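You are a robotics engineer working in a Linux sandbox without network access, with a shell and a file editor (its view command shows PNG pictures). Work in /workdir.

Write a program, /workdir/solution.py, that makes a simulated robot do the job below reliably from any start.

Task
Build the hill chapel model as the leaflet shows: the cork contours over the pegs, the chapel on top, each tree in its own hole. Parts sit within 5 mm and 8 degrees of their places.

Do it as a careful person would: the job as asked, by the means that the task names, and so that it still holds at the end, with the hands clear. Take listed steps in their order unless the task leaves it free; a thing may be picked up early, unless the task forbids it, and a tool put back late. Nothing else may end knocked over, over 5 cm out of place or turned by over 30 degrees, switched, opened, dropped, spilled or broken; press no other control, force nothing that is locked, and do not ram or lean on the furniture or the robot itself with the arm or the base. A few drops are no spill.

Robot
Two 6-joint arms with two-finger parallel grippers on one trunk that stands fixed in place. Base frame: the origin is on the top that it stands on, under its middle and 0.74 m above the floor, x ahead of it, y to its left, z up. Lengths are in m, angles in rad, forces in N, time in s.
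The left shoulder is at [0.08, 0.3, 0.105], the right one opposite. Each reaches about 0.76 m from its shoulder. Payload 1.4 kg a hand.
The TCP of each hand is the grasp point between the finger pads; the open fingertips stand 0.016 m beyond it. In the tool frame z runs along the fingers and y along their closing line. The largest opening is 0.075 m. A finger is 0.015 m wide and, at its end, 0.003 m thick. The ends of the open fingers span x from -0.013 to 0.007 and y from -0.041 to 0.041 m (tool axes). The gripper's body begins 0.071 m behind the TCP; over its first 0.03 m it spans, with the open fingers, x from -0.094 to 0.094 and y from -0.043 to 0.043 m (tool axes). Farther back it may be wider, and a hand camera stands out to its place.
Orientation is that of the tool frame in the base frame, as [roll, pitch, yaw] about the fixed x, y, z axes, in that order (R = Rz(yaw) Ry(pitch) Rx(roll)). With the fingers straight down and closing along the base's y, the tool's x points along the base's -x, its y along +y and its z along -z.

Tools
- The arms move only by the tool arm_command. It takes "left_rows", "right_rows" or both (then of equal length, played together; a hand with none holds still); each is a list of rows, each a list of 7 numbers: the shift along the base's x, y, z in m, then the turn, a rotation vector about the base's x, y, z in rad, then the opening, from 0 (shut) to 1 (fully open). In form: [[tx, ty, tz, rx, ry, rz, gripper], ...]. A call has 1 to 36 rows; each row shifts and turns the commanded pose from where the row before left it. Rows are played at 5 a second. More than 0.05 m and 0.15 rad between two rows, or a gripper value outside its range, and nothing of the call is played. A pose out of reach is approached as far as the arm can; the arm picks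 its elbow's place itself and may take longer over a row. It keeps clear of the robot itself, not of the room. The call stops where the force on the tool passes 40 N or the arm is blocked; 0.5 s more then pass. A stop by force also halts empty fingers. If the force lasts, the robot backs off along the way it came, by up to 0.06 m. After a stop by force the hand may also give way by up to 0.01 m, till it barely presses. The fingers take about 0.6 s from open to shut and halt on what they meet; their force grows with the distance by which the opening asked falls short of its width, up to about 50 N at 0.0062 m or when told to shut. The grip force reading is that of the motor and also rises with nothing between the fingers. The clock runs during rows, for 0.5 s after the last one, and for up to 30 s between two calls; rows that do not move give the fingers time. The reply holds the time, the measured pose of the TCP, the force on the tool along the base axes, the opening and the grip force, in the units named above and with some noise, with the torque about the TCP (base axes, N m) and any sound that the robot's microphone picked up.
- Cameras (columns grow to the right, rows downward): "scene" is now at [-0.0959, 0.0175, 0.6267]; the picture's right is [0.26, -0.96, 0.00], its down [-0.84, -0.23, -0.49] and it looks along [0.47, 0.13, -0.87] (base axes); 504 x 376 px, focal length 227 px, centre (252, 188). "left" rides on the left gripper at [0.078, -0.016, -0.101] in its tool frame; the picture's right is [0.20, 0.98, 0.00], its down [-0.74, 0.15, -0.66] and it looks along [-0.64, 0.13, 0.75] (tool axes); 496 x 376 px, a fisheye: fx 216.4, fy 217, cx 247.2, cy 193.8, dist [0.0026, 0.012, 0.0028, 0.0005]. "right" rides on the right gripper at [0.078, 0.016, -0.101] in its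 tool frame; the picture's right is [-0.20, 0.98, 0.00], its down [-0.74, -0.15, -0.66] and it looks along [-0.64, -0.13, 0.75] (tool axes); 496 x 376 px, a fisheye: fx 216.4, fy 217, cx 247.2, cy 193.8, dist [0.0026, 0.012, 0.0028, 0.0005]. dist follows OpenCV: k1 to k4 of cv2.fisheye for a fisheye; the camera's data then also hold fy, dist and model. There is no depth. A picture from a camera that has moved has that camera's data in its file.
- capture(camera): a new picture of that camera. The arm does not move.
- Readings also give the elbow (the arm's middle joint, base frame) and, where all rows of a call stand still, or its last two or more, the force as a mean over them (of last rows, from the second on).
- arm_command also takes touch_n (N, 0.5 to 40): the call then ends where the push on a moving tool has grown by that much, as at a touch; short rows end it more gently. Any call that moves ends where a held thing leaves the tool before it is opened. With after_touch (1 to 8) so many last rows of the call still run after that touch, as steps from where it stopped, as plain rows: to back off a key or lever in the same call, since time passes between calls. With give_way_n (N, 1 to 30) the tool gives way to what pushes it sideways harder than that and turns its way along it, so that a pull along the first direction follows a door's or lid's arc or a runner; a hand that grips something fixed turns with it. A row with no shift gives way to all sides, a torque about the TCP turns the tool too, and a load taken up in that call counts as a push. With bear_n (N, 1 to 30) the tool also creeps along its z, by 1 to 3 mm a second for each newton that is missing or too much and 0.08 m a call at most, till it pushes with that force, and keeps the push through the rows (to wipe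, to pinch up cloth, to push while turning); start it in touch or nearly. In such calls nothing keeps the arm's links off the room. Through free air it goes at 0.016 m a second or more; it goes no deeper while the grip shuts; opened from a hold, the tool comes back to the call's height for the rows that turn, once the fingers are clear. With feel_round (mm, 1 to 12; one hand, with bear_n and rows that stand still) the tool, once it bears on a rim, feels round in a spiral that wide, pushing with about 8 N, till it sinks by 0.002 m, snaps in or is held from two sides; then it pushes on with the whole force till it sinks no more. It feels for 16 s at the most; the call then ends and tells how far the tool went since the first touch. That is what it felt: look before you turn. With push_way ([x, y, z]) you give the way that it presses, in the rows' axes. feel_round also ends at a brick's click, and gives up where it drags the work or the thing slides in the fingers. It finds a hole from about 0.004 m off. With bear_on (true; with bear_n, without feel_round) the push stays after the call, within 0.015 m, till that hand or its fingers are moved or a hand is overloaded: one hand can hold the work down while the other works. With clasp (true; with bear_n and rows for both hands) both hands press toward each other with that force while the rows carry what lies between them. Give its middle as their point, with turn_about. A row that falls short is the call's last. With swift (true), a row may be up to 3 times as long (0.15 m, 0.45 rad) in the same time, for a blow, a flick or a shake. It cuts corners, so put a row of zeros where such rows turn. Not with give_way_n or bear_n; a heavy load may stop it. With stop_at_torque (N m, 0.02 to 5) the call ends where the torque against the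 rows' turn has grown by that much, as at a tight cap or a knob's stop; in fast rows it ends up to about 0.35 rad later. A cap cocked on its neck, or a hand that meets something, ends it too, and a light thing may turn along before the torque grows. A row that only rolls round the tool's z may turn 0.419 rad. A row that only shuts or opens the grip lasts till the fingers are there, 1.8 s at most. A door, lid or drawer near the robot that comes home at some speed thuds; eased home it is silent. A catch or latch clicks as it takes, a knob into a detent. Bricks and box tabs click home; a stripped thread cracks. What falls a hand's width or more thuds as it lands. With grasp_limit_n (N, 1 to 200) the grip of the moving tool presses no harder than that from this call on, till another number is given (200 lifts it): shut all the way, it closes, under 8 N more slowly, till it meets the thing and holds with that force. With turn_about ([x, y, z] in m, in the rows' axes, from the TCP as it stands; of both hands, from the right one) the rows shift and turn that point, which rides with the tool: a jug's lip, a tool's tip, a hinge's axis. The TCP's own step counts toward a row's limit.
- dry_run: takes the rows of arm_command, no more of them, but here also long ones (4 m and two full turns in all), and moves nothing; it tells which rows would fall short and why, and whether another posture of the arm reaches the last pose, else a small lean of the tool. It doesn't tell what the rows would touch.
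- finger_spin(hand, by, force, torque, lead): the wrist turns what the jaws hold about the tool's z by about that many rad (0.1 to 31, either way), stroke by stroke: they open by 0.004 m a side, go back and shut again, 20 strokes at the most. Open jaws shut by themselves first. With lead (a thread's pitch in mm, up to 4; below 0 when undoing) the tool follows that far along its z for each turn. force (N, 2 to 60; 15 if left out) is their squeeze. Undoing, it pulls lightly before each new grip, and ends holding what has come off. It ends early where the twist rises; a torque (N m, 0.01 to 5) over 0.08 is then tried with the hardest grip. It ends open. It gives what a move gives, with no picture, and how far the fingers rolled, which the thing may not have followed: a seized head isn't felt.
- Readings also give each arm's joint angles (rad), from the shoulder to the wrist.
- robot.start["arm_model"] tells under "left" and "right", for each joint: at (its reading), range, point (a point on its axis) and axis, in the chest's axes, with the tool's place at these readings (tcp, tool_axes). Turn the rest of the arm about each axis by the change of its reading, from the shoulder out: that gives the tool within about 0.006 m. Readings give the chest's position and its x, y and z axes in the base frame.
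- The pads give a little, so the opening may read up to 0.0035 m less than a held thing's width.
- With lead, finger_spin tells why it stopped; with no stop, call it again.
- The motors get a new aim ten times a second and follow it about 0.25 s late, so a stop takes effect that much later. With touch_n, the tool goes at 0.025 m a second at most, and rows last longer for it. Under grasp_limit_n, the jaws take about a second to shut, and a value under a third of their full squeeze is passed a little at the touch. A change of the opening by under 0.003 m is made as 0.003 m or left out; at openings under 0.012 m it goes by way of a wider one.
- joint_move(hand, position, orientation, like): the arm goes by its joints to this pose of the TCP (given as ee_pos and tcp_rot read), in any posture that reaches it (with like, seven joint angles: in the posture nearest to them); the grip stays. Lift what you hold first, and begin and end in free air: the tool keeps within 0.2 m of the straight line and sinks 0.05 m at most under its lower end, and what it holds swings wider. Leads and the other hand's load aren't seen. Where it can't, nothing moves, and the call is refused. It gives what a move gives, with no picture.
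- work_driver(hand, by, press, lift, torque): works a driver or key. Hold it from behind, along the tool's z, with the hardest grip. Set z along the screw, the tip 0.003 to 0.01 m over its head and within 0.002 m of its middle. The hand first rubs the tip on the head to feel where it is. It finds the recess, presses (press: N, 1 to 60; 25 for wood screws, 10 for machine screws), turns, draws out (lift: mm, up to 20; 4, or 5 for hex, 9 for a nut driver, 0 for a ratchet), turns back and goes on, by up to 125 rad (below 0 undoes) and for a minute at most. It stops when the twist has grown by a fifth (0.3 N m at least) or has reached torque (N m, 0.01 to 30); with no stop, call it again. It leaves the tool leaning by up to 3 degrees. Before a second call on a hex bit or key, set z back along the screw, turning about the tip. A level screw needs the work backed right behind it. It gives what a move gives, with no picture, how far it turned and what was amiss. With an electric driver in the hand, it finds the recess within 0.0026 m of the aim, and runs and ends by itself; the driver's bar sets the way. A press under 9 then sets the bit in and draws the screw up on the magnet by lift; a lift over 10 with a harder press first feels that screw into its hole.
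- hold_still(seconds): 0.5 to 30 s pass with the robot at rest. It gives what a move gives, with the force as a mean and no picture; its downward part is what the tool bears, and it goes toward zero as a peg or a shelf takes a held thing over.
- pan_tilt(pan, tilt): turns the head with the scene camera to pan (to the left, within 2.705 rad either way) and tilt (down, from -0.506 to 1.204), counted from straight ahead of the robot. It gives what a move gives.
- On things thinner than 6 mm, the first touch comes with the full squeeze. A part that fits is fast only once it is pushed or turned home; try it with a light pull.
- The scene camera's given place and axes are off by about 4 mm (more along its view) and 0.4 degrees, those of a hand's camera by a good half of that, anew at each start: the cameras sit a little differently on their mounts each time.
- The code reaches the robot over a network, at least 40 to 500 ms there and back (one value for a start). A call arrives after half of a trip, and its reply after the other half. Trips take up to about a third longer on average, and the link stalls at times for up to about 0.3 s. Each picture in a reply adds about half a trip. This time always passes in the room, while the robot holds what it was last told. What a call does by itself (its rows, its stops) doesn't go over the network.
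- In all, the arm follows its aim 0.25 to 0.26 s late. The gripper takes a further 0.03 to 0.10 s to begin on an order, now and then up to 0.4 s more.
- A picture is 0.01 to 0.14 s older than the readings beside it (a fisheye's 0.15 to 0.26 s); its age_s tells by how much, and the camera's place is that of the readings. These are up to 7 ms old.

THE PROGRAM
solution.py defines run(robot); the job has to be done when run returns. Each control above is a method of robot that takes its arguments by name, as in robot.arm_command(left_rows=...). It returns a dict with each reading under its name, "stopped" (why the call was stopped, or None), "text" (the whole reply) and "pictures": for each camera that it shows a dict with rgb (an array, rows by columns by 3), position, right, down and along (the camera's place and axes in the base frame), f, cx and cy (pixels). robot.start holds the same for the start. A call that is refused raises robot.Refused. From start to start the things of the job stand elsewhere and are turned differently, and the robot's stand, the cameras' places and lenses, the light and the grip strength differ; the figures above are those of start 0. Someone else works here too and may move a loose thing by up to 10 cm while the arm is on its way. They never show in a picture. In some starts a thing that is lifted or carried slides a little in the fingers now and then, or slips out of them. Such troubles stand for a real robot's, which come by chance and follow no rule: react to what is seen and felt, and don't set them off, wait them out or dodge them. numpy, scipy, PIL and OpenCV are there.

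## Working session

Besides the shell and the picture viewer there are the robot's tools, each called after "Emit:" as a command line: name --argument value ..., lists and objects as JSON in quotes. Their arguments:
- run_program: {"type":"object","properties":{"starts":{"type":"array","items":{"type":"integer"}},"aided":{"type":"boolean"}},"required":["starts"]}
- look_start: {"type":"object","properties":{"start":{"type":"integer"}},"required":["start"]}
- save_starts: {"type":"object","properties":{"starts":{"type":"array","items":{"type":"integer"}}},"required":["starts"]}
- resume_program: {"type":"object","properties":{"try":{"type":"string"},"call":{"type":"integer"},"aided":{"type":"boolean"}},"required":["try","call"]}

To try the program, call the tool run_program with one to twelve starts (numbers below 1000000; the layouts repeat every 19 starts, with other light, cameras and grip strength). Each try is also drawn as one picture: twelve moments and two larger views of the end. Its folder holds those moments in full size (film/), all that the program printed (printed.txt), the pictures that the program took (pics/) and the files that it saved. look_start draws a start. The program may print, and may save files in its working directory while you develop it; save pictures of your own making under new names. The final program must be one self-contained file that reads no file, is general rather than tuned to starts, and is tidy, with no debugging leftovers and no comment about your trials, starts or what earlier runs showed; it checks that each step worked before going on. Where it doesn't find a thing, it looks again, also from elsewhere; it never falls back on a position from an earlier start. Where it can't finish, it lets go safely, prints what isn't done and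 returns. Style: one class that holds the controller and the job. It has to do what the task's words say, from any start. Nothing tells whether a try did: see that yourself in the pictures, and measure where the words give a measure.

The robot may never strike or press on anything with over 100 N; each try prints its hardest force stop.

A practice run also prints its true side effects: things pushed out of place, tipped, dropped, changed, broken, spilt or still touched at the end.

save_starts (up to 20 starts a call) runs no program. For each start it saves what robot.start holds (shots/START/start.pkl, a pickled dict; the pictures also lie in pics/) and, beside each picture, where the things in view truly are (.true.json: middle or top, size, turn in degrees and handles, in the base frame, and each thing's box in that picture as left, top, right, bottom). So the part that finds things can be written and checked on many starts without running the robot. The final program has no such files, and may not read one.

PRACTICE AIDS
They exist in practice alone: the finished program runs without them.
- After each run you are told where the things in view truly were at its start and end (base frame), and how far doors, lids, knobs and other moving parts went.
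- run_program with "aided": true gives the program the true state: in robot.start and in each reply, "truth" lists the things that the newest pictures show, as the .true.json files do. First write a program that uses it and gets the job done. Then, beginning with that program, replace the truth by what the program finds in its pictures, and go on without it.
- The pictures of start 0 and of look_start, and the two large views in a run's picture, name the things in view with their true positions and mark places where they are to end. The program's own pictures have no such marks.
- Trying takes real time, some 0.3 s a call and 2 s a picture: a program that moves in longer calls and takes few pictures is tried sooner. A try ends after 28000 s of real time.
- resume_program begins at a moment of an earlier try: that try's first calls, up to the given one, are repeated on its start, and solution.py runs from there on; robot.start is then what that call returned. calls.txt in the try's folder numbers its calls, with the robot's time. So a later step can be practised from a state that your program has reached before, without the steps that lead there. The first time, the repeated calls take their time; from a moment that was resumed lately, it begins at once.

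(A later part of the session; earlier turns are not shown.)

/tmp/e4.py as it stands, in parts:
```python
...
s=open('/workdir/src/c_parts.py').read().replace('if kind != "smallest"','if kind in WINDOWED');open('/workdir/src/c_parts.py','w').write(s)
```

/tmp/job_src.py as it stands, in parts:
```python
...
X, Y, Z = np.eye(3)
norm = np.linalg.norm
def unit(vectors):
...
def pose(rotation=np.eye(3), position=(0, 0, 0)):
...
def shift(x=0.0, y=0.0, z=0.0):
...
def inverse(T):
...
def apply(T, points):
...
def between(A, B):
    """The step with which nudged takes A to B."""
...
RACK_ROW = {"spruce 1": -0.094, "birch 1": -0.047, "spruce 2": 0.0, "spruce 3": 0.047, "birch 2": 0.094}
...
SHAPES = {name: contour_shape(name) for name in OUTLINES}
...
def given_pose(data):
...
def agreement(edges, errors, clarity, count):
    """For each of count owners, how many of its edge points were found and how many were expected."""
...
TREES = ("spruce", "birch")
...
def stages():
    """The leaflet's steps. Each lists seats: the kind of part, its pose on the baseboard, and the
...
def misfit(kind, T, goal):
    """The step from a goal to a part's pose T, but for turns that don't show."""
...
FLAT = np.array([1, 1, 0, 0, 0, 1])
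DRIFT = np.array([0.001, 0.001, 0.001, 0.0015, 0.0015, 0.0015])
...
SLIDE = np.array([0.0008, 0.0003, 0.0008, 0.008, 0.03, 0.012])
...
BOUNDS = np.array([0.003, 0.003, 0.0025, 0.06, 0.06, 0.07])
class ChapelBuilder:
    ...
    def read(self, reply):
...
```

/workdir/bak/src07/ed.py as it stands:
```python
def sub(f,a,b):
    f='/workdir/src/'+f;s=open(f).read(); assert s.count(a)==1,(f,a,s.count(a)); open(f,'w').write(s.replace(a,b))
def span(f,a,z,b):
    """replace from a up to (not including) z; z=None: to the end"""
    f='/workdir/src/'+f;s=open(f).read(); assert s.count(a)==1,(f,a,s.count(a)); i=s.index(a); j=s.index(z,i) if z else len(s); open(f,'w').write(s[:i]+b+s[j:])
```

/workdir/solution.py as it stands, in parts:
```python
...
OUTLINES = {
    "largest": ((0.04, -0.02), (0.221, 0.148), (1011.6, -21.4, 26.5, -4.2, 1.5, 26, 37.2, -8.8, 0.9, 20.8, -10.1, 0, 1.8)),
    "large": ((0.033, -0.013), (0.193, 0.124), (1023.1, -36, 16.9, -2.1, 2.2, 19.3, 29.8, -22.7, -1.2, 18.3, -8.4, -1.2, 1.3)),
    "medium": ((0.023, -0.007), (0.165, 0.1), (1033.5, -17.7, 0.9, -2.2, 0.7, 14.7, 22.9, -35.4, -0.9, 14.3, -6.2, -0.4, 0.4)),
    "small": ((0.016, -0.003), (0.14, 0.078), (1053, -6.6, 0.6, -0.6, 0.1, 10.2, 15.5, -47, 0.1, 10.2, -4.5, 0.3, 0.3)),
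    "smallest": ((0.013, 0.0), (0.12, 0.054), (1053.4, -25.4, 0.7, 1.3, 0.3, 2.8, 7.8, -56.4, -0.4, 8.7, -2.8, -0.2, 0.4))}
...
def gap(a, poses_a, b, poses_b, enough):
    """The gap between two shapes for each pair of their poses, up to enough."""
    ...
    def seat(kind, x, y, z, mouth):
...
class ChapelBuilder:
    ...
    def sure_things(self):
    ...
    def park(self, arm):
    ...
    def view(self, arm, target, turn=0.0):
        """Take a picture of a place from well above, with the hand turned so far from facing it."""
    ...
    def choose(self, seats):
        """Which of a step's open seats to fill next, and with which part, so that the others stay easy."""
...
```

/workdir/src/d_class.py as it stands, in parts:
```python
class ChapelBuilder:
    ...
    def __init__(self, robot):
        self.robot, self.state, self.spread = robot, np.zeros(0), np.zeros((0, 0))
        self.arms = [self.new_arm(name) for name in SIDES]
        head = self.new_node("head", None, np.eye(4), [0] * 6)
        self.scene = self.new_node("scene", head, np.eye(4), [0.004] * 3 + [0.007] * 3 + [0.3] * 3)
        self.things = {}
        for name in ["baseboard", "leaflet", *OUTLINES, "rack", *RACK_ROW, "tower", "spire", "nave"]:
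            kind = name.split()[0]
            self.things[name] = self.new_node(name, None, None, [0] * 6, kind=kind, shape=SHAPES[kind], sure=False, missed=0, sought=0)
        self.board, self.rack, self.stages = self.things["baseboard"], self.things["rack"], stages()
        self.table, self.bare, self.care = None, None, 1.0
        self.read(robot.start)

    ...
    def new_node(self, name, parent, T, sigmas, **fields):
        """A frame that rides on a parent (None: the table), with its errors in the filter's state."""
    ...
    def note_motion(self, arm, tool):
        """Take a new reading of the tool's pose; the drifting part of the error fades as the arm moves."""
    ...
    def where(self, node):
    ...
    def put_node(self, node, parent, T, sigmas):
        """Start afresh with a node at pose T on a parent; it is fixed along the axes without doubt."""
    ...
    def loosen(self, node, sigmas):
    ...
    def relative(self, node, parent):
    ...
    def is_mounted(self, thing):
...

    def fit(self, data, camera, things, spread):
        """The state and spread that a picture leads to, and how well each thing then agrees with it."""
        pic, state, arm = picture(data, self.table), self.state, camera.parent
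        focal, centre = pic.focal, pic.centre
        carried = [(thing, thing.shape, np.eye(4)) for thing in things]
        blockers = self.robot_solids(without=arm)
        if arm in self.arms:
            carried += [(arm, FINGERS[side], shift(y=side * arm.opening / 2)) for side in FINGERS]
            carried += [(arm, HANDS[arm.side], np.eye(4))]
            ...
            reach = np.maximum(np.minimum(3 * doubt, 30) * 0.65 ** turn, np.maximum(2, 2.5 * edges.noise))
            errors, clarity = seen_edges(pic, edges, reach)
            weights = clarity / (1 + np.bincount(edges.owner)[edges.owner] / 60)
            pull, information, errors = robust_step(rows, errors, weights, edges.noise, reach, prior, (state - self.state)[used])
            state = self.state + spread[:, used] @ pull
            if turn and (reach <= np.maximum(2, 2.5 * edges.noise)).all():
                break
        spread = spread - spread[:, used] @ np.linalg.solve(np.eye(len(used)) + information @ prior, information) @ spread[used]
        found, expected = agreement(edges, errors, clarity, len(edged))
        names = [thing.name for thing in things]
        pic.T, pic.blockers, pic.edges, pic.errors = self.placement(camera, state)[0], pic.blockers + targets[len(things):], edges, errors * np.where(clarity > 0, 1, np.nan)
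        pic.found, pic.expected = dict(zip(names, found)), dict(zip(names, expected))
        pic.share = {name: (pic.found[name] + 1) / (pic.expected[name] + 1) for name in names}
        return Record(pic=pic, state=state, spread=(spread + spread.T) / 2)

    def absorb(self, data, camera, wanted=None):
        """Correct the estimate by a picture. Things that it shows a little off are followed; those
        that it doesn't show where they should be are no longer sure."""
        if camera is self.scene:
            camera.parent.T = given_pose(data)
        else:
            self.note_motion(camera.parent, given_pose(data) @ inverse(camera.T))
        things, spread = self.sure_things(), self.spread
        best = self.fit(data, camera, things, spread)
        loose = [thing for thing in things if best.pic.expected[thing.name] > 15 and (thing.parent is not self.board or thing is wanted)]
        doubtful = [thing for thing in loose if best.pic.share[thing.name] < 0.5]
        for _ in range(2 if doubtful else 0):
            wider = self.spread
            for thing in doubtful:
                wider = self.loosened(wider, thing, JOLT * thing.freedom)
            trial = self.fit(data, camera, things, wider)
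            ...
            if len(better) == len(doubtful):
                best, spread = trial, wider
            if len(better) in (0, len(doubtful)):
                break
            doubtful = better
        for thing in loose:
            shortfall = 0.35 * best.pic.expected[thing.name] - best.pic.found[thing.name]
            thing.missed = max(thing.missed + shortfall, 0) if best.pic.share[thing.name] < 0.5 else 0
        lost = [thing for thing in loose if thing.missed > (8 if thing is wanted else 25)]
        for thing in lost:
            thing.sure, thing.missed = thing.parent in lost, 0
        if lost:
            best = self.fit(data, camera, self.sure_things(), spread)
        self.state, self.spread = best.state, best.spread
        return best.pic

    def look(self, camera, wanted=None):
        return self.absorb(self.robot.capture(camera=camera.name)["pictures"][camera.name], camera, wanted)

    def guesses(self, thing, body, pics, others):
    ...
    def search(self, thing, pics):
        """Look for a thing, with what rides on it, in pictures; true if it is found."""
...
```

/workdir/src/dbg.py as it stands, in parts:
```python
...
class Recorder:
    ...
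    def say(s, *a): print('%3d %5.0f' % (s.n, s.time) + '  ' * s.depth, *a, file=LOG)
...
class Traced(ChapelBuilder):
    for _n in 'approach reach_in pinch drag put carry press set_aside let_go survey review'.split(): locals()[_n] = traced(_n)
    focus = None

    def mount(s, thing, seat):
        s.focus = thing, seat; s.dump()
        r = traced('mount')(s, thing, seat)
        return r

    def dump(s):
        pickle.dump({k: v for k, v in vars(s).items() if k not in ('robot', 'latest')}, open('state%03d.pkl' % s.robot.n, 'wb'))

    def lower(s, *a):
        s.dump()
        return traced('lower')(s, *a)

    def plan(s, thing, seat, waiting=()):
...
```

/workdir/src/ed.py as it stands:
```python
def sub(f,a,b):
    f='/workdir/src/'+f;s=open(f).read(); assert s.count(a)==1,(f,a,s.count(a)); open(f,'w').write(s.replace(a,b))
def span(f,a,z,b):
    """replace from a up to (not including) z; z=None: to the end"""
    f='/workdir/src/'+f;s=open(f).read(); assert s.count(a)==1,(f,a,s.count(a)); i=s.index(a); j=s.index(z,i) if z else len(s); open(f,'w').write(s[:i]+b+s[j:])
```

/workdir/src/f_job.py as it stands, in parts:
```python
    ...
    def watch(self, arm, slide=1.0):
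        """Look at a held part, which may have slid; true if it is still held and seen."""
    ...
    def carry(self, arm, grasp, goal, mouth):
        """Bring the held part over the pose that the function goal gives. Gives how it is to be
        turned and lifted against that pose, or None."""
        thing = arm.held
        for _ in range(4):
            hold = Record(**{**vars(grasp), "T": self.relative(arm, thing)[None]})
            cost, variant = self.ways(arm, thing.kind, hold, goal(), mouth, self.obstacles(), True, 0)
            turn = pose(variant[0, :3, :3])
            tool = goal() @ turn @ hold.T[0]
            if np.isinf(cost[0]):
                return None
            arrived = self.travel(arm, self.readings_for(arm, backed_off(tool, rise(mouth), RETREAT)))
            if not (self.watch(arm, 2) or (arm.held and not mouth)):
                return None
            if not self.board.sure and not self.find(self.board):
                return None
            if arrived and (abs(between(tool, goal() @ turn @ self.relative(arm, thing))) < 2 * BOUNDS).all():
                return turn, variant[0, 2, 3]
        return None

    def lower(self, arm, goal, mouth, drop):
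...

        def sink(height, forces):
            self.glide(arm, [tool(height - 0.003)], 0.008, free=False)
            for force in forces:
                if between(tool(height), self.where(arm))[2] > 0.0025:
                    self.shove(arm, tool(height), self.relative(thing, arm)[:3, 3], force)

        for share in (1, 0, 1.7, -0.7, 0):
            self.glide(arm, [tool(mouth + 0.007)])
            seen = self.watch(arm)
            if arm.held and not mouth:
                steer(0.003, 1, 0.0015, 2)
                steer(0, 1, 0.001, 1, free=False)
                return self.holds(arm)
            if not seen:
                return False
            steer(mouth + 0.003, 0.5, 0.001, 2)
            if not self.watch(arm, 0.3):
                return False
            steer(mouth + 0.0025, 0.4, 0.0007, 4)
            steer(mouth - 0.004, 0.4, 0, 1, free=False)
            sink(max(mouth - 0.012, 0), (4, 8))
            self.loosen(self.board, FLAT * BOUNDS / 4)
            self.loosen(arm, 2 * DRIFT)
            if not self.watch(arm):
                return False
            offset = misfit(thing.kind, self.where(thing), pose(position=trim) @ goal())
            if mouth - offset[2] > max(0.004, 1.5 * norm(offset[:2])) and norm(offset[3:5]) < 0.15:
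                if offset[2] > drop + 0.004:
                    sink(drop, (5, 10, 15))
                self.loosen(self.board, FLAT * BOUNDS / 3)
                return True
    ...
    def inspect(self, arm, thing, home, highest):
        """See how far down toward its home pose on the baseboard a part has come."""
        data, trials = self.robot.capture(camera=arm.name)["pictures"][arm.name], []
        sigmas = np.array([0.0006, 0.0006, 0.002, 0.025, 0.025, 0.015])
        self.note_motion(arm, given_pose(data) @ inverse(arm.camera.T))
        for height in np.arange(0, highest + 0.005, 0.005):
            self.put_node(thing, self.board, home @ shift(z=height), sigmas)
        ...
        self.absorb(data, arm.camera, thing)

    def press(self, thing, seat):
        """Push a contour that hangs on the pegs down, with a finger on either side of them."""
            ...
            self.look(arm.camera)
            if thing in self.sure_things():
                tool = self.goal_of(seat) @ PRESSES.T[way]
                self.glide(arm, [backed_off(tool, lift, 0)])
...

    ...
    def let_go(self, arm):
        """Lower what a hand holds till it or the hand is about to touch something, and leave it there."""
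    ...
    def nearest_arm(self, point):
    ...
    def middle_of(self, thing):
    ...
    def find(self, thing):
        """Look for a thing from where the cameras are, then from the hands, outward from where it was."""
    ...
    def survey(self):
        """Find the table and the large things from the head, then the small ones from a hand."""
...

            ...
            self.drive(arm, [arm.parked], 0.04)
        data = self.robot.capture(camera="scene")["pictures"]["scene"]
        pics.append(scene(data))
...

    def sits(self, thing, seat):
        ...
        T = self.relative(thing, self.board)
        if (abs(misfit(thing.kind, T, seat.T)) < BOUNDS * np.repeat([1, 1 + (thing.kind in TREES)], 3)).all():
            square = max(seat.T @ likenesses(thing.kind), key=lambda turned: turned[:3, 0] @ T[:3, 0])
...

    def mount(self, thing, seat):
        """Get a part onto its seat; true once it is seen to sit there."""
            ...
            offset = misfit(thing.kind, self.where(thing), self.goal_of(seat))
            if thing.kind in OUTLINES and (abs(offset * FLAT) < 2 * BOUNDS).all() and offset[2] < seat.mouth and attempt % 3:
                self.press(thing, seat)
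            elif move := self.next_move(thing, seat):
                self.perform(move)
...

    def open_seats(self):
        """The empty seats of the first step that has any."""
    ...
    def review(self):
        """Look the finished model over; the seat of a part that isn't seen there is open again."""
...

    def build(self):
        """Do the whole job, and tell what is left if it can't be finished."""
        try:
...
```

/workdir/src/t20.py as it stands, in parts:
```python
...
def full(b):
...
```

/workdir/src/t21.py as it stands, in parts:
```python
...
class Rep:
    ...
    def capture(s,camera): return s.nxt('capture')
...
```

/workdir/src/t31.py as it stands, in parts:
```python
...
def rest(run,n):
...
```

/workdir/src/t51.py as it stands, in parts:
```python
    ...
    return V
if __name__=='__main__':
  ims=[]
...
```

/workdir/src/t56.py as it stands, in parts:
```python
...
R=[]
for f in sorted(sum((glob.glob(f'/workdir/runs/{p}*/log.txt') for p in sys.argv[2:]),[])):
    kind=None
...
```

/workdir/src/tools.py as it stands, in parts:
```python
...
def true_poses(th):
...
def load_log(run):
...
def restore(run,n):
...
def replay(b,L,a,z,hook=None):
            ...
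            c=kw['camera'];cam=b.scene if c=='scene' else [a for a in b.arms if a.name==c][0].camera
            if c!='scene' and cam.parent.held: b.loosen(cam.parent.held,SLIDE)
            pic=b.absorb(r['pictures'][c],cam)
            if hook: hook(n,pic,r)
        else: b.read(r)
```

```bash
cd /workdir/src; export OMP_NUM_THREADS=1; cat > /tmp/e.py <<'E'
from ed import *
sub('d_class.py','''        head = self.new_node("head", None, np.eye(4), [0] * 6)
''','''        head = self.new_node("head", None, given_pose(robot.start["pictures"]["scene"]), [0] * 6)
''')
sub('d_class.py','''        found, expected = agreement(edges, errors, clarity, len(edged))
        names = [thing.name for thing in things]
''','''        owners = [[node is thing or (thing is self.board and self.is_mounted(node)) for node, _, _ in edged] for thing in things]
        found, expected = np.array(agreement(edges, errors, clarity, len(edged))) @ np.reshape(owners, (-1, len(edged))).T
        names = [thing.name for thing in things]
''')
sub('d_class.py','''        if camera is self.scene:
            camera.parent.T = given_pose(data)
        else:
            self.note_motion(camera.parent, given_pose(data) @ inverse(camera.T))
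        things, spread''','''        things, spread''')
sub('d_class.py','(8 if thing is wanted else 25)','(8 if thing is wanted or thing is self.board else 25)')
sub('d_class.py','''    def look(self, camera, wanted=None):
        return self.absorb(self.robot.capture(camera=camera.name)["pictures"][camera.name], camera, wanted)
''','''    def snap(self, camera):
        """A picture from a camera that has come to rest."""
        for _ in range(3):
            before, data = self.where(camera), self.robot.capture(camera=camera.name)["pictures"][camera.name]
            if camera is not self.scene:
                self.note_motion(camera.parent, given_pose(data) @ inverse(camera.T))
            if norm(between(before, self.where(camera))[:3]) < 0.003:
                break
        return data

    def look(self, camera, wanted=None):
        return self.absorb(self.snap(camera), camera, wanted)
''')
sub('f_job.py','''        data, trials = self.robot.capture(camera=arm.name)["pictures"][arm.name], []
        sigmas = np.array([0.0006, 0.0006, 0.002, 0.025, 0.025, 0.015])
        self.note_motion(arm, given_pose(data) @ inverse(arm.camera.T))
''','''        data, trials = self.snap(arm.camera), []
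        sigmas = np.array([0.0006, 0.0006, 0.002, 0.025, 0.025, 0.015])
''')
sub('f_job.py','data = self.robot.capture(camera="scene")["pictures"]["scene"]','data = self.snap(self.scene)')
sub('tools.py','''            if c!='scene' and cam.parent.held: b.loosen(cam.parent.held,SLIDE)
''','''            if c!='scene' and cam.parent.held: b.loosen(cam.parent.held,SLIDE)
            if c!='scene': b.note_motion(cam.parent,given_pose(r['pictures'][c])@inverse(cam.T))
''')
E
PYTHONPATH=. python3 /tmp/e.py; grep -n "pan_tilt" [a-f]_*.py
cat > t57.py <<'E'
# replay of held trees with the present shapes: shares and pose against the truth
from tools import *
import re
from multiprocessing import Pool
def one(d):
    run=os.path.basename(d);L=load_log(run);out=[];cur=None
    for l in open(d+'/log.txt'):
        w=l.split()
        m=re.search(r' mount ((spruce|birch) \d) .*\((.*), (.*)\)',l)
        if m: cur=dict(name=m[1],n=int(w[0]),pinch=None,seat=min(stages()[-1],key=lambda s:norm(s.T[:2,3]-(float(m[3]),float(m[4])))))
        elif cur and ' pinch ' in l: cur['pinch'],cur['arm']=int(w[0])+1,w[3]
        elif cur and cur['pinch'] and ' glide ' in l and float(w[-1])>26:
            b=restore(run,cur['n']);t=b.things[cur['name']];arm=[a for a in b.arms if a.name==cur['arm']][0]
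            for x in b.things.values(): x.shape=SHAPES[x.kind]
            if t.parent is b.rack:
                b.put_node(t,b.rack,shift(RACK_ROW[t.name],0,.004),[.0005,.0005,.0005,.02,.02,0])
                replay(b,L,cur['n'],cur['pinch'])
                rel=b.relative(t,arm);c=apply(rel,.032*Z[None])[0];ax=rel[:3,2];turn=Rotation.align_vectors([unit(ax*(1,0,1))],[ax])[0].as_matrix()
                rel=pose(turn,c*(1,0,1))@pose(position=-c)@rel
                b.put_node(t,arm,rel,2*SLIDE);arm.held=t;rows=[]
                def hook(n,pic,r):
                    off=misfit(t.kind,b.where(t),b.where(b.board)@cur['seat'].T);e=np.full(5,np.nan)
                    B=true_poses([x for x in r['truth'] if 'baseboard' in x['name']]).get('baseboard');h=.032 if t.kind=='spruce' else .025
                    xs=[x for x in r['truth'] if t.kind in x['name']]
                    if B is not None and xs:
                        hole=(B@cur['seat'].T)[:3,3];est=off[:3]+h*(Z+np.cross(off[3:],Z));x=min(xs,key=lambda x:norm(x['centre']-hole-est));e=(x['centre']-hole-est)*1e3
                        u=unit((hole-pic.T[:3,3])*(1,1,0));e=np.r_[e@u,e@np.cross(Z,u),e[2],x['tilt'],np.degrees(norm(off[3:5]))]
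                    rows.append([n,pic.share.get(t.name,0),pic.share.get('baseboard',0),*between(rel,b.relative(t,arm))*np.repeat([1e3,57.3],3),*e])
                replay(b,L,cur['pinch'],int(w[0]),hook);out.append((run,t.kind,np.array(rows)))
            cur=None
    return out
if __name__=='__main__':
    with Pool(2) as p: V=sum(p.map(one,sorted(sum((glob.glob(f'/workdir/runs/{p}*') for p in sys.argv[1:]),[])),1),[])
    np.set_printoptions(precision=2)
    for kind in TREES:
        for k in(0,2):
            a=np.array([r[k] for _,kk,r in V if kk==kind and len(r)>k]);print(kind,k,len(a),'\n mean',np.nanmean(a[:,1:],0),'\n sd  ',np.nanstd(a[:,1:],0))
        a=np.vstack([r for _,kk,r in V if kk==kind]);print(' share pct',np.percentile(a[:,1],[0,1,5,25,50]),'board',np.percentile(a[:,2],[0,1,5,25,50]))
    for run,kind,r in V:
        if r[:,1].min()<.65: print(run,kind);print(r[:,[0,1,2,3,5,7,9,11,12,13]])
E
time python3 t57.py 018 022
```

```text
spruce 0 66 
 mean [ 0.96  0.84 -0.44  0.24 -0.18 -0.07  0.01  0.   -0.   -0.26 -0.26  0.95  0.86] 
 sd   [0.03 0.13 0.54 0.41 0.49 0.7  0.45 0.62 0.48 0.57 0.38 0.77 0.62]
spruce 2 66 
 mean [ 0.94  0.78 -0.4   0.26 -0.09 -0.07  0.22 -0.04 -0.18 -0.23 -0.1   4.85  4.94] 
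 sd   [0.03 0.15 0.59 0.41 0.56 0.71 0.62 0.65 0.45 0.51 0.32 1.18 1.29]
 share pct [0.37 0.73 0.84 0.92 0.95] board [0.   0.   0.61 0.68 0.8 ]
birch 0 43 
 mean [ 0.81  0.9  -0.25  0.03 -0.16  0.17 -0.02 -0.11 -0.04  0.14 -0.05  1.44  1.43] 
 sd   [0.12 0.05 0.48 0.53 0.4  0.61 0.68 0.53 0.73 0.49 0.33 0.97 0.9 ]
birch 2 43 
 mean [ 0.8   0.81 -0.11  0.02 -0.26  0.26  0.16 -0.14 -0.18  0.11  0.11  1.23  1.42] 
 sd   [0.12 0.04 0.51 0.54 0.51 0.67 0.75 0.56 0.64 0.47 0.37 0.64 0.69]
 share pct [0.39 0.45 0.53 0.66 0.81] board [0.68 0.7  0.74 0.79 0.82]
018_start58 birch
[[329.     0.92   0.83   0.38  -0.28   0.45  -0.23   0.26   1.     0.67]
 [331.     0.85   0.76   0.47  -0.44   0.57  -0.32   0.5    0.     0.75]
 [333.     0.79   0.75   0.3   -0.44   0.29  -0.18  -0.02   1.     0.64]
 [336.     0.54   0.75  -0.76   0.28  -0.45  -0.99   0.48   1.     0.44]]
018_start58 birch
[[402.     0.82   0.88  -0.63   0.22  -1.68  -0.49  -0.09   3.     1.98]
 [404.     0.63   0.75  -0.6    0.32  -1.86  -0.4    0.5    1.     1.39]
 [407.     0.6    0.73  -0.87   0.59  -2.27  -0.06   0.36   1.     1.37]
 [412.     0.53   0.69  -0.75   0.45  -2.03  -0.58   0.22   2.     2.12]]
018_start59 birch
[[260.     0.77   0.92  -0.71  -0.38  -0.18   0.43  -0.     1.     1.31]
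 [262.     0.73   0.77  -0.72  -0.29  -0.11   0.29   0.31   0.     0.19]
 [264.     0.62   0.76  -0.15  -0.5    0.96   0.46   0.37   1.     1.71]
 [267.     0.55   0.75  -0.11  -0.36   1.09  -0.27   0.85   0.     1.44]]
018_start59 birch
[[448.     0.74   0.84  -0.29  -0.18   0.28   1.     0.05   1.     1.34]
 [450.     0.62   0.8   -0.25  -0.11   0.28   0.04   0.34   1.     1.31]
 [452.     0.64   0.81   0.18  -0.19   0.89   0.09  -0.15   2.     2.53]
 [456.     0.52   0.77   0.15  -0.18   0.89   0.34   0.31   1.     1.32]]
018_start60 birch
[[558.     0.66   0.83  -0.53   0.11  -0.44   0.5    0.25   2.     1.76]
 [560.     0.74   0.76  -0.23  -0.05  -0.38   0.72  -0.28   1.     0.71]
 [562.     0.76   0.75  -0.29  -0.1   -0.2    0.24  -0.36   2.     1.6 ]
 [568.     0.53   0.74  -0.27  -0.17  -0.19  -0.32   0.09   1.     0.63]]
018_start62 birch
[[492.     0.73   0.84   0.14  -0.18  -0.04   0.64   0.22   3.     2.79]
 [494.     0.8    0.77   0.53  -0.66  -0.05   0.64   0.11   1.     0.96]
 [497.     0.76   0.78   0.69  -0.69   0.36   0.13   0.22   1.     1.63]
 [506.     0.51   0.81   0.81  -0.73   0.59   0.83  -0.04   1.     1.43]]
018_start63 birch
[[371.     0.69   0.87   0.41  -0.34   0.47   0.84   0.4    1.     1.37]
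 [373.     0.89   0.81   0.29  -0.37   0.36   0.53  -0.24   1.     0.52]
 [376.     0.83   0.82   0.55  -0.48   0.65   0.95   0.02   2.     1.77]
 [380.     0.58   0.81   0.31  -0.44   0.41   0.36   0.16   0.     0.65]]
018_start65 birch
[[357.     0.62   0.92  -0.27   0.27   0.05  -0.83  -0.27   2.     2.16]
 [359.     0.88   0.83  -0.39   0.11  -0.34  -0.03  -0.16   1.     0.69]
 [361.     0.57   0.85  -0.63   0.13  -0.51   0.05  -0.22   2.     1.35]
 [365.     0.56   0.85  -0.68   0.27  -0.65  -0.97   0.48   1.     0.63]]
018_start66 birch
[[347.     0.72   0.87  -0.77  -1.05  -0.15  -0.32   0.17   1.     0.96]
 [349.     0.61   0.78  -0.66  -1.29  -0.11  -0.47   0.34   1.     0.45]
 [352.     0.64   0.79   0.03  -1.71   0.67  -0.21  -0.11   1.     2.22]
 [358.     0.48   0.77  -0.36  -1.66   0.1    0.05   0.19   0.     0.36]]
018_start69 birch
[[317.     0.85   0.92   0.14  -0.08   0.52  -0.14   0.21   3.     2.09]
 [319.     0.78   0.85   0.13  -0.16   0.45  -0.86   0.17   1.     1.28]
 [322.     0.68   0.86   0.13  -0.28   0.32  -0.72  -0.07   1.     1.58]
 [329.     0.86   0.87   1.3   -0.7    2.02  -0.17  -0.1    2.     1.08]
 [332.     0.84   0.86   0.78  -0.6    1.19   0.3   -0.15   1.     0.82]
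 [335.     0.83   0.86   1.2   -0.52   2.12   0.39  -0.3    1.     1.66]
 [338.     0.5    0.82   0.77  -0.37   1.57  -0.74   0.     1.     0.69]]
018_start70 birch
[[303.     0.77   0.85  -0.19  -0.38  -0.15   1.45  -0.68   2.     1.53]
 [305.     1.     0.82  -0.5   -0.34  -0.7    0.7    0.19   1.     0.58]
 [307.     0.87   0.81  -0.05  -0.46   0.04   1.23   0.21   2.     1.84]
 [310.     0.55   0.81  -0.25  -0.5   -0.09   0.64   0.05   1.     0.98]]
018_start71 birch
[[408.     0.93   0.87  -0.27  -0.84  -0.85   0.1   -0.19   1.     0.93]
 [410.     0.68   0.76  -0.14  -0.81  -0.57  -0.01  -0.2    2.     2.26]
 [413.     0.62   0.77  -0.28  -0.88  -0.28   0.86  -0.56   2.     2.95]
 [421.     0.61   0.75   0.28  -1.03   0.81   0.25   0.22   2.     2.99]
 [424.     0.65   0.77   0.12  -0.79   0.72   0.29   0.24   3.     3.69]
 [427.     0.62   0.75   0.55  -1.2    1.43   0.36  -0.03   5.     5.82]
 [432.     0.57   0.71   0.68  -1.08   1.71   0.31   0.1    4.     5.01]]
018_start75 birch
[[363.     0.74   0.86  -0.18  -0.76   0.85  -0.73   0.06   1.     0.57]
 [365.     0.89   0.81   0.11  -1.05   0.99  -0.2   -0.09   1.     1.51]
 [368.     0.89   0.81   0.17  -1.21   0.8   -0.5   -0.29   1.     2.17]
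 [373.     0.55   0.81  -0.05  -1.18   0.63  -0.51  -0.1    1.     1.53]]
022_start88 birch
[[385.     0.65   0.86   0.96  -0.22   1.85  -0.14  -0.01   1.     0.7 ]
 [387.     0.62   0.77   0.06   0.02   0.66  -1.27   0.74   1.     0.86]
 [389.     0.51   0.78   0.16   0.     0.45  -0.83   0.81   1.     0.34]
 [393.     0.39   0.82  -0.06  -0.03   0.06  -0.98   0.4    1.     0.64]]
022_start90 birch
[[310.     0.94   0.89   0.01   0.19   0.61  -1.17   0.05   1.     1.31]
 [312.     0.83   0.78  -0.26   0.19   0.12  -0.52   0.57   1.     0.51]
 [315.     0.78   0.83  -0.23   0.15   0.04  -0.83   0.45   1.     0.54]
 [318.     0.59   0.82  -1.24   0.63  -1.11  -1.42   0.42   1.     0.17]]
022_start90 birch
[[565.     0.87   0.86  -0.1    0.24  -0.76  -0.21  -1.11   1.     0.53]
 [567.     0.72   0.8    0.39   0.03   0.35   0.33  -0.87   1.     2.49]
 [570.     0.66   0.76  -0.     0.22   0.2   -0.18  -0.57   2.     2.72]
 [578.     0.66   0.76   0.31   0.3    0.68  -0.05  -0.07   1.     1.48]
 [581.     0.67   0.81  -0.33   0.8   -0.27  -0.37  -0.56   2.     2.19]
 [583.     0.64   0.79  -0.24   0.73   0.16  -0.35   0.21   3.     3.82]
 [588.     0.46   0.73  -0.11   0.61   0.27  -0.11  -0.12   2.     2.84]]
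022_start91 birch
[[347.     0.57   0.84   0.23  -0.09   0.34  -0.55   0.41   2.     1.7 ]
 [349.     0.53   0.77   0.21  -0.1    0.31  -0.4    0.53   1.     0.88]
 [351.     0.62   0.8    0.72  -0.4    1.03  -0.5    0.27   0.     1.09]
 [358.     0.72   0.77   0.49  -0.33   0.57  -0.21   0.19   2.     1.17]
 [361.     0.68   0.77   0.25  -0.24   0.26   0.25   0.15   0.     0.25]
 [364.     0.54   0.78   0.46  -0.29   0.61  -0.35  -0.18   1.     1.34]
 [368.     0.42   0.76   0.35  -0.3    0.54  -0.18   0.18   0.     0.86]]
022_start92 birch
[[546.     0.64   0.87  -0.54   0.01  -0.08  -0.3   -0.25   1.     1.26]
 [548.     0.92   0.8   -0.21  -0.29   0.25  -0.3    0.44   1.     0.88]
 [550.     0.92   0.82  -0.64  -0.17  -0.37  -0.47   0.51   1.     1.03]
 [553.     0.93   0.77  -0.73  -0.13  -0.58  -0.57   0.14   1.     0.53]]
022_start94 birch
[[562.     0.68   0.8    0.12  -0.15   0.49  -0.2   -0.23   1.     0.4 ]
 [564.     0.77   0.7   -0.28   0.03  -0.07  -0.66  -0.09   2.     1.79]
 [567.     0.9    0.72  -0.35  -0.01  -0.26  -1.11   0.54   1.     0.59]
 [575.     0.62   0.71  -0.66  -0.26  -0.55  -1.1   -0.23   0.     0.65]]
022_start95 birch
[[336.     0.61   0.87   0.03   0.31  -0.24  -0.12   0.29   1.     0.98]
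 [338.     0.93   0.82  -0.05   0.09  -0.77  -0.8   -0.2    1.     0.77]
 [340.     0.87   0.83   0.01   0.01  -0.71  -0.68  -0.47   2.     1.59]
 [343.     0.63   0.83   0.12  -0.09  -0.5   -0.46  -0.09   2.     1.48]]
022_start96 spruce
[[317.     0.98   0.98  -0.63   0.17  -0.07   0.22   0.09   1.     1.01]
 [319.     0.96   0.92  -0.92   0.34  -0.43   0.09   0.2    5.     4.92]
 [322.     0.92   0.86  -0.85   0.29  -0.29  -0.21  -0.13   5.     5.15]
 [332.     0.76   0.87   0.4   -0.71   1.6    0.43   1.06  17.     5.1 ]
 [335.     0.78   0.9    2.26  -2.07   3.69   2.1    0.42  18.     8.  ]
 [338.     0.76   0.87   2.47  -2.42   3.8    1.77   0.28  17.     6.87]
 [349.     0.73   0.82   3.36  -2.72   4.9    2.53   0.88  23.     4.66]
 [352.     0.82   0.78   3.92  -3.44   5.81   2.45   0.95  20.     5.94]
 [355.     0.78   0.75   4.02  -3.58   6.03   2.98   0.62  20.     6.92]
 [366.     0.77   0.74   0.89  -1.84   9.89  -2.4    1.49  37.     8.9 ]
 [369.     0.75   0.72   3.83  -4.52  14.2   -1.17   0.13  38.    14.64]
 [371.     0.74   0.75   4.79  -5.36  15.88  -0.8    0.18  39.    17.16]
 [379.     0.37   0.65   5.7   -5.09  16.21   0.15   1.25  56.    15.93]
 [382.     0.51   0.73   5.96  -5.15  16.6    0.66   0.94  56.    16.51]
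 [385.     0.5    0.73   6.29  -5.29  17.35   0.04   1.89  55.    16.29]
 [392.     0.47   0.74   7.02  -5.61  18.72   0.41   1.66  58.    17.16]]
022_start97 birch
[[382.     0.9    0.88   0.34  -0.26   0.11   0.47  -0.11   2.     1.73]
 [384.     0.7    0.82   0.43  -0.29   0.32   0.75   0.47   1.     1.3 ]
 [386.     0.74   0.82   0.84  -0.51   0.89   0.49  -0.31   2.     2.37]
 [389.     0.48   0.79   0.73  -0.55   0.76   0.24  -0.04   1.     1.26]]
022_start98 birch
[[367.     0.63   0.85  -0.98   0.12  -1.24   0.18   0.05   2.     2.95]
 [369.     0.91   0.83  -0.6   -0.08  -0.83   0.41  -0.38   2.     0.61]
 [371.     0.88   0.84  -0.61  -0.13  -0.87  -0.19  -0.06   2.     1.38]
 [376.     0.78   0.82  -0.64  -0.08  -0.85   0.05  -0.13   1.     0.46]]
real	2m11.987s
user	3m59.363s
sys	0m18.984s
```

```bash
cd /workdir/src; export OMP_NUM_THREADS=1; python3 - <<'E'
s=open('t57.py').read()
s=s.replace("replay(b,L,cur['pinch'],int(w[0]),hook);out","""n0=cur['pinch']
                for n,dr in cur.get('dr',[]):
                    replay(b,L,n0,n,hook);n0=n;b.loosen(t,SLIDE*(0,0,0,0,dr/1.2,0));b.loosen(b.board,FLAT*BOUNDS/4);b.loosen(arm,2*DRIFT)
                replay(b,L,n0,int(w[0]),hook);out""")
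s=s.replace("""        elif cur and cur['pinch'] and ' glide ' in l and""","""        elif cur and cur['pinch'] and w[2]=='look' and (prev[2]=='shove' or prev[2]=='glide' and prev2[2]=='settle'):
            k=3+(prev[2]=='shove');cur.setdefault('dr',[]).append((int(w[0])-1,np.hypot(float(prev[k]),float(prev[k+1]))))
        elif cur and cur['pinch'] and ' glide ' in l and""")
s=s.replace("        w=l.split()\n","        prev2,prev,w=prev,w,l.split()\n").replace("out=[];cur=None","out=[];cur=prev=w=None")
s=s.replace("for k in(0,2):","for k in(3,-1):").replace("if r[:,1].min()<.65:","if np.nanmax(abs(r[:,12]-r[:,13]))>3:")
open('t58.py','w').write(s)
E
time python3 t58.py 022 018_start5 018_start60
```

```text
spruce 3 39 
 mean [ 0.93  0.78 -0.26  0.21 -0.22  0.02  0.76 -0.11 -0.36 -0.3   0.13  4.44  4.68] 
 sd   [0.05 0.14 0.84 0.39 0.74 0.63 2.01 0.55 0.57 0.51 0.27 2.25 2.11]
spruce -1 39 
 mean [ 0.91  0.76  0.01  0.14 -0.57  0.16  1.75 -0.12 -0.49 -0.3  -0.01  5.69  5.64] 
 sd   [0.07 0.14 1.71 0.47 2.6  0.71 6.45 0.59 0.81 0.52 0.91 8.55 5.56]
 share pct [0.6  0.67 0.86 0.92 0.95] board [0.39 0.58 0.61 0.69 0.81]
birch 3 25 
 mean [ 0.69  0.79 -0.25  0.01 -0.16  0.26  0.05 -0.12 -0.5  -0.09  0.22  1.04  1.07] 
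 sd   [0.14 0.05 0.47 0.47 0.37 0.52 0.78 0.37 0.56 0.5  0.24 0.6  0.55]
birch -1 25 
 mean [ 0.67  0.78 -0.28 -0.01 -0.14  0.26  0.03 -0.15 -0.5  -0.09  0.21  1.    1.11] 
 sd   [0.16 0.05 0.45 0.47 0.39 0.52 0.76 0.36 0.55 0.48 0.24 0.63 0.67]
 share pct [0.39 0.4  0.53 0.65 0.78] board [0.69 0.7  0.73 0.77 0.82]
022_start96 spruce
[[317.     0.98   0.98  -0.63   0.17  -0.07   0.22   0.09   1.     1.01]
 [319.     0.96   0.92  -0.92   0.34  -0.43   0.09   0.2    5.     4.92]
 [322.     0.92   0.86  -0.85   0.29  -0.29  -0.21  -0.13   5.     5.15]
 [332.     0.95   0.87   3.28  -3.98  12.39  -1.44  -0.22  17.    15.9 ]
 [335.     0.96   0.9    4.23  -4.96  13.83  -0.4   -1.08  18.    18.21]
 [338.     0.95   0.87   4.21  -5.01  13.75  -0.93  -1.01  17.    16.87]
 [349.     0.94   0.82   5.81  -7.46  20.11  -1.26  -1.61  23.    19.93]
 [352.     0.95   0.78   5.98  -7.81  19.69  -1.13  -1.46  20.    19.9 ]
 [355.     0.94   0.75   6.09  -7.96  19.74  -0.54  -1.84  20.    20.71]
 [366.     0.98   0.74   8.38 -10.37  27.17  -1.05  -1.01  37.    25.86]
 [369.     0.94   0.73   8.3  -11.6   30.02  -2.32  -3.17  38.    30.3 ]
 [371.     0.96   0.75   8.51 -12.75  32.09  -2.68  -3.92  39.    33.26]
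 [379.     0.6    0.67   9.93 -14.23  36.84  -2.68  -3.8   56.    36.44]
 [382.     0.64   0.74   9.84 -14.79  37.92  -2.5   -4.68  56.    37.52]
 [385.     0.61   0.74   9.84 -15.39  39.03  -3.22  -4.17  55.    37.66]
 [392.     0.68   0.75   9.97 -16.34  41.17  -3.31  -5.21  58.    39.24]]
real	1m31.745s
user	2m44.028s
sys	0m16.296s
```

```bash
cd /workdir/src; export OMP_NUM_THREADS=1; cat > /tmp/e.py <<'E'
from ed import *
sub('f_job.py','''            if not self.board.sure and not self.find(self.board):
                return None
            if arrived and''','''            if not self.board.sure:
                if not self.find(self.board):
                    return None
            elif arrived and''')
sub('f_job.py','''        def sink(height, forces):''','''        def in_sight(slide):
            return self.watch(arm, slide) and self.board.sure

        def sink(height, forces):''')
sub('f_job.py','seen = self.watch(arm)\n','seen = in_sight(1)\n')
sub('f_job.py','if not self.watch(arm, 0.3):','if not in_sight(0.3):')
sub('f_job.py','''            if not self.watch(arm):
                return False
            offset''','''            # A hand that gives way sideways may have swung the part about the pads.
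            if not in_sight(1 + np.r_[0, 0, 0, Y] * norm(between(tool(0), self.where(arm))[:2]) / 0.0012):
                return False
            offset''')
sub('f_job.py','''            if thing in self.sure_things():
                tool = self.goal_of''','''            if thing.sure and self.board.sure:
                tool = self.goal_of''')
sub('f_job.py','''        if (abs(misfit(thing.kind, T, seat.T)) < BOUNDS * np.repeat([1, 1 + (thing.kind in TREES)], 3)).all():''',
'''        if (abs(misfit(thing.kind, T, seat.T)) < BOUNDS * ((1, 1, 1.4, 1.8, 1.8, 1) if thing.kind in TREES else 1)).all():''')
sub('f_job.py','''            if thing.kind in OUTLINES and (abs(offset * FLAT) < 2 * BOUNDS).all() and offset[2] < seat.mouth and attempt % 3:
                self.press(thing, seat)
''','''            nearly = (abs(offset * FLAT) < 2 * BOUNDS).all() and offset[2] < seat.mouth
            if nearly and thing.kind in OUTLINES and attempt % 3:
                self.press(thing, seat)
            elif nearly and thing.kind not in OUTLINES and attempt % 2:
                self.loosen(thing, BOUNDS / 2)
                self.view(self.nearest_arm(self.middle_of(thing)), self.middle_of(thing), 0.7)
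''')
span('f_job.py','    def build(self):',None,'''    def assemble(self):
        """Fill the seats step by step, and again if the review finds a gap."""
        for _ in range(3):
            while self.open_seats():
                if not self.mount(*self.choose(self.open_seats())):
                    return
            self.review()
            if not self.open_seats():
                return

    def build(self):
        """Do the whole job, and tell what is left if it can't be finished."""
        try:
            self.survey()
            self.assemble()
        except Exception as error:
            print("The work was broken off:", repr(error))
        for arm in self.arms:
            self.let_go(arm)
            self.park(arm)
        missing = [seat.name for stage in self.stages for seat in stage if not seat.part]
        print("Not done: " + ", ".join(missing) if missing else "The model is built.")
''')
sub('dbg.py','''    focus = None
''','''    focus = None

    def assemble(s):
        try: super().assemble()
        except Exception:
            s.robot.say('CRASH', traceback.format_exc()); s.dump(); raise
''')
E
PYTHONPATH=. python3 /tmp/e.py; cat x2.py mk.sh ev.py; ./mk.sh x2.py; python3 -c "import ast;ast.parse(open('/workdir/solution.py').read())"
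```

```text
def run(robot):
    R = Recorder(robot)
    try:
        Traced(R).build()
    except Exception:
        traceback.print_exc(file=LOG); print(traceback.format_exc()[-400:])
    finally:
        R.save()
#!/bin/bash
cd /workdir/src; cat [a-f]_*.py dbg.py $1 > /workdir/solution.py; python3 -m py_compile /workdir/solution.py
import sys,re,glob
# events in the logs of a run
for f in sorted(glob.glob(f'/workdir/runs/{sys.argv[1]}*/log.txt'),key=lambda f:int(re.findall(r'start(\d+)',f)[0])):
    out=[];part=''
    for l in open(f):
        w=l.split()
        if len(w)<3 or not w[0].isdigit(): out.append(l.strip()[:100]);continue
        n,k=w[0],w[2]
        if k=='mount' and w[3]!='->': part=' '.join(w[3:5]) if w[4].isdigit() else w[3];continue
        e=None
        if k=='STOPPED': e='SLIP' if 'left the tool' in l else 'STOP '+l.split('):')[-1].strip()[:40]
        elif k=='SOUND': e=l.split('SOUND')[1].strip()[:50]
        elif 'LOST' in l: e=' '.join(re.findall(r'LOST \w+(?: \d)?(?= )',l+' '))
        elif k=='NO': e='NOPLAN'
        elif k=='DROP': e='**DROP '+' '.join(w[3:])
        elif len(w)>3 and w[3]=='->' and k in('approach','reach_in','pinch','carry','lower','find','travel'): e=k+'!'
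        elif k=='travel' and w[4]=='False': e='travel!'
        elif k in('press','set_aside','drag','let_go','find') and w[3]!='->': e=k
        elif k=='plan' and 'None' not in l and 'TOW' not in l: e='relay '+w[3]
        elif k=='look' and 'upd' in l:
            u=[float(x) for x in l.split('upd')[1].split()[:6]]
            if max(map(abs,u[:3]))>9 or max(map(abs,u[3:]))>9: e='upd(%s)'%' '.join('%.0f'%x for x in u)
        if e:
            if part: out.append('['+part+']');part=''
            out.append(n+':'+e)
    print(f.split('/')[-2],' '.join(out)[:int(sys.argv[2]) if sys.argv[2:] else 900])
```

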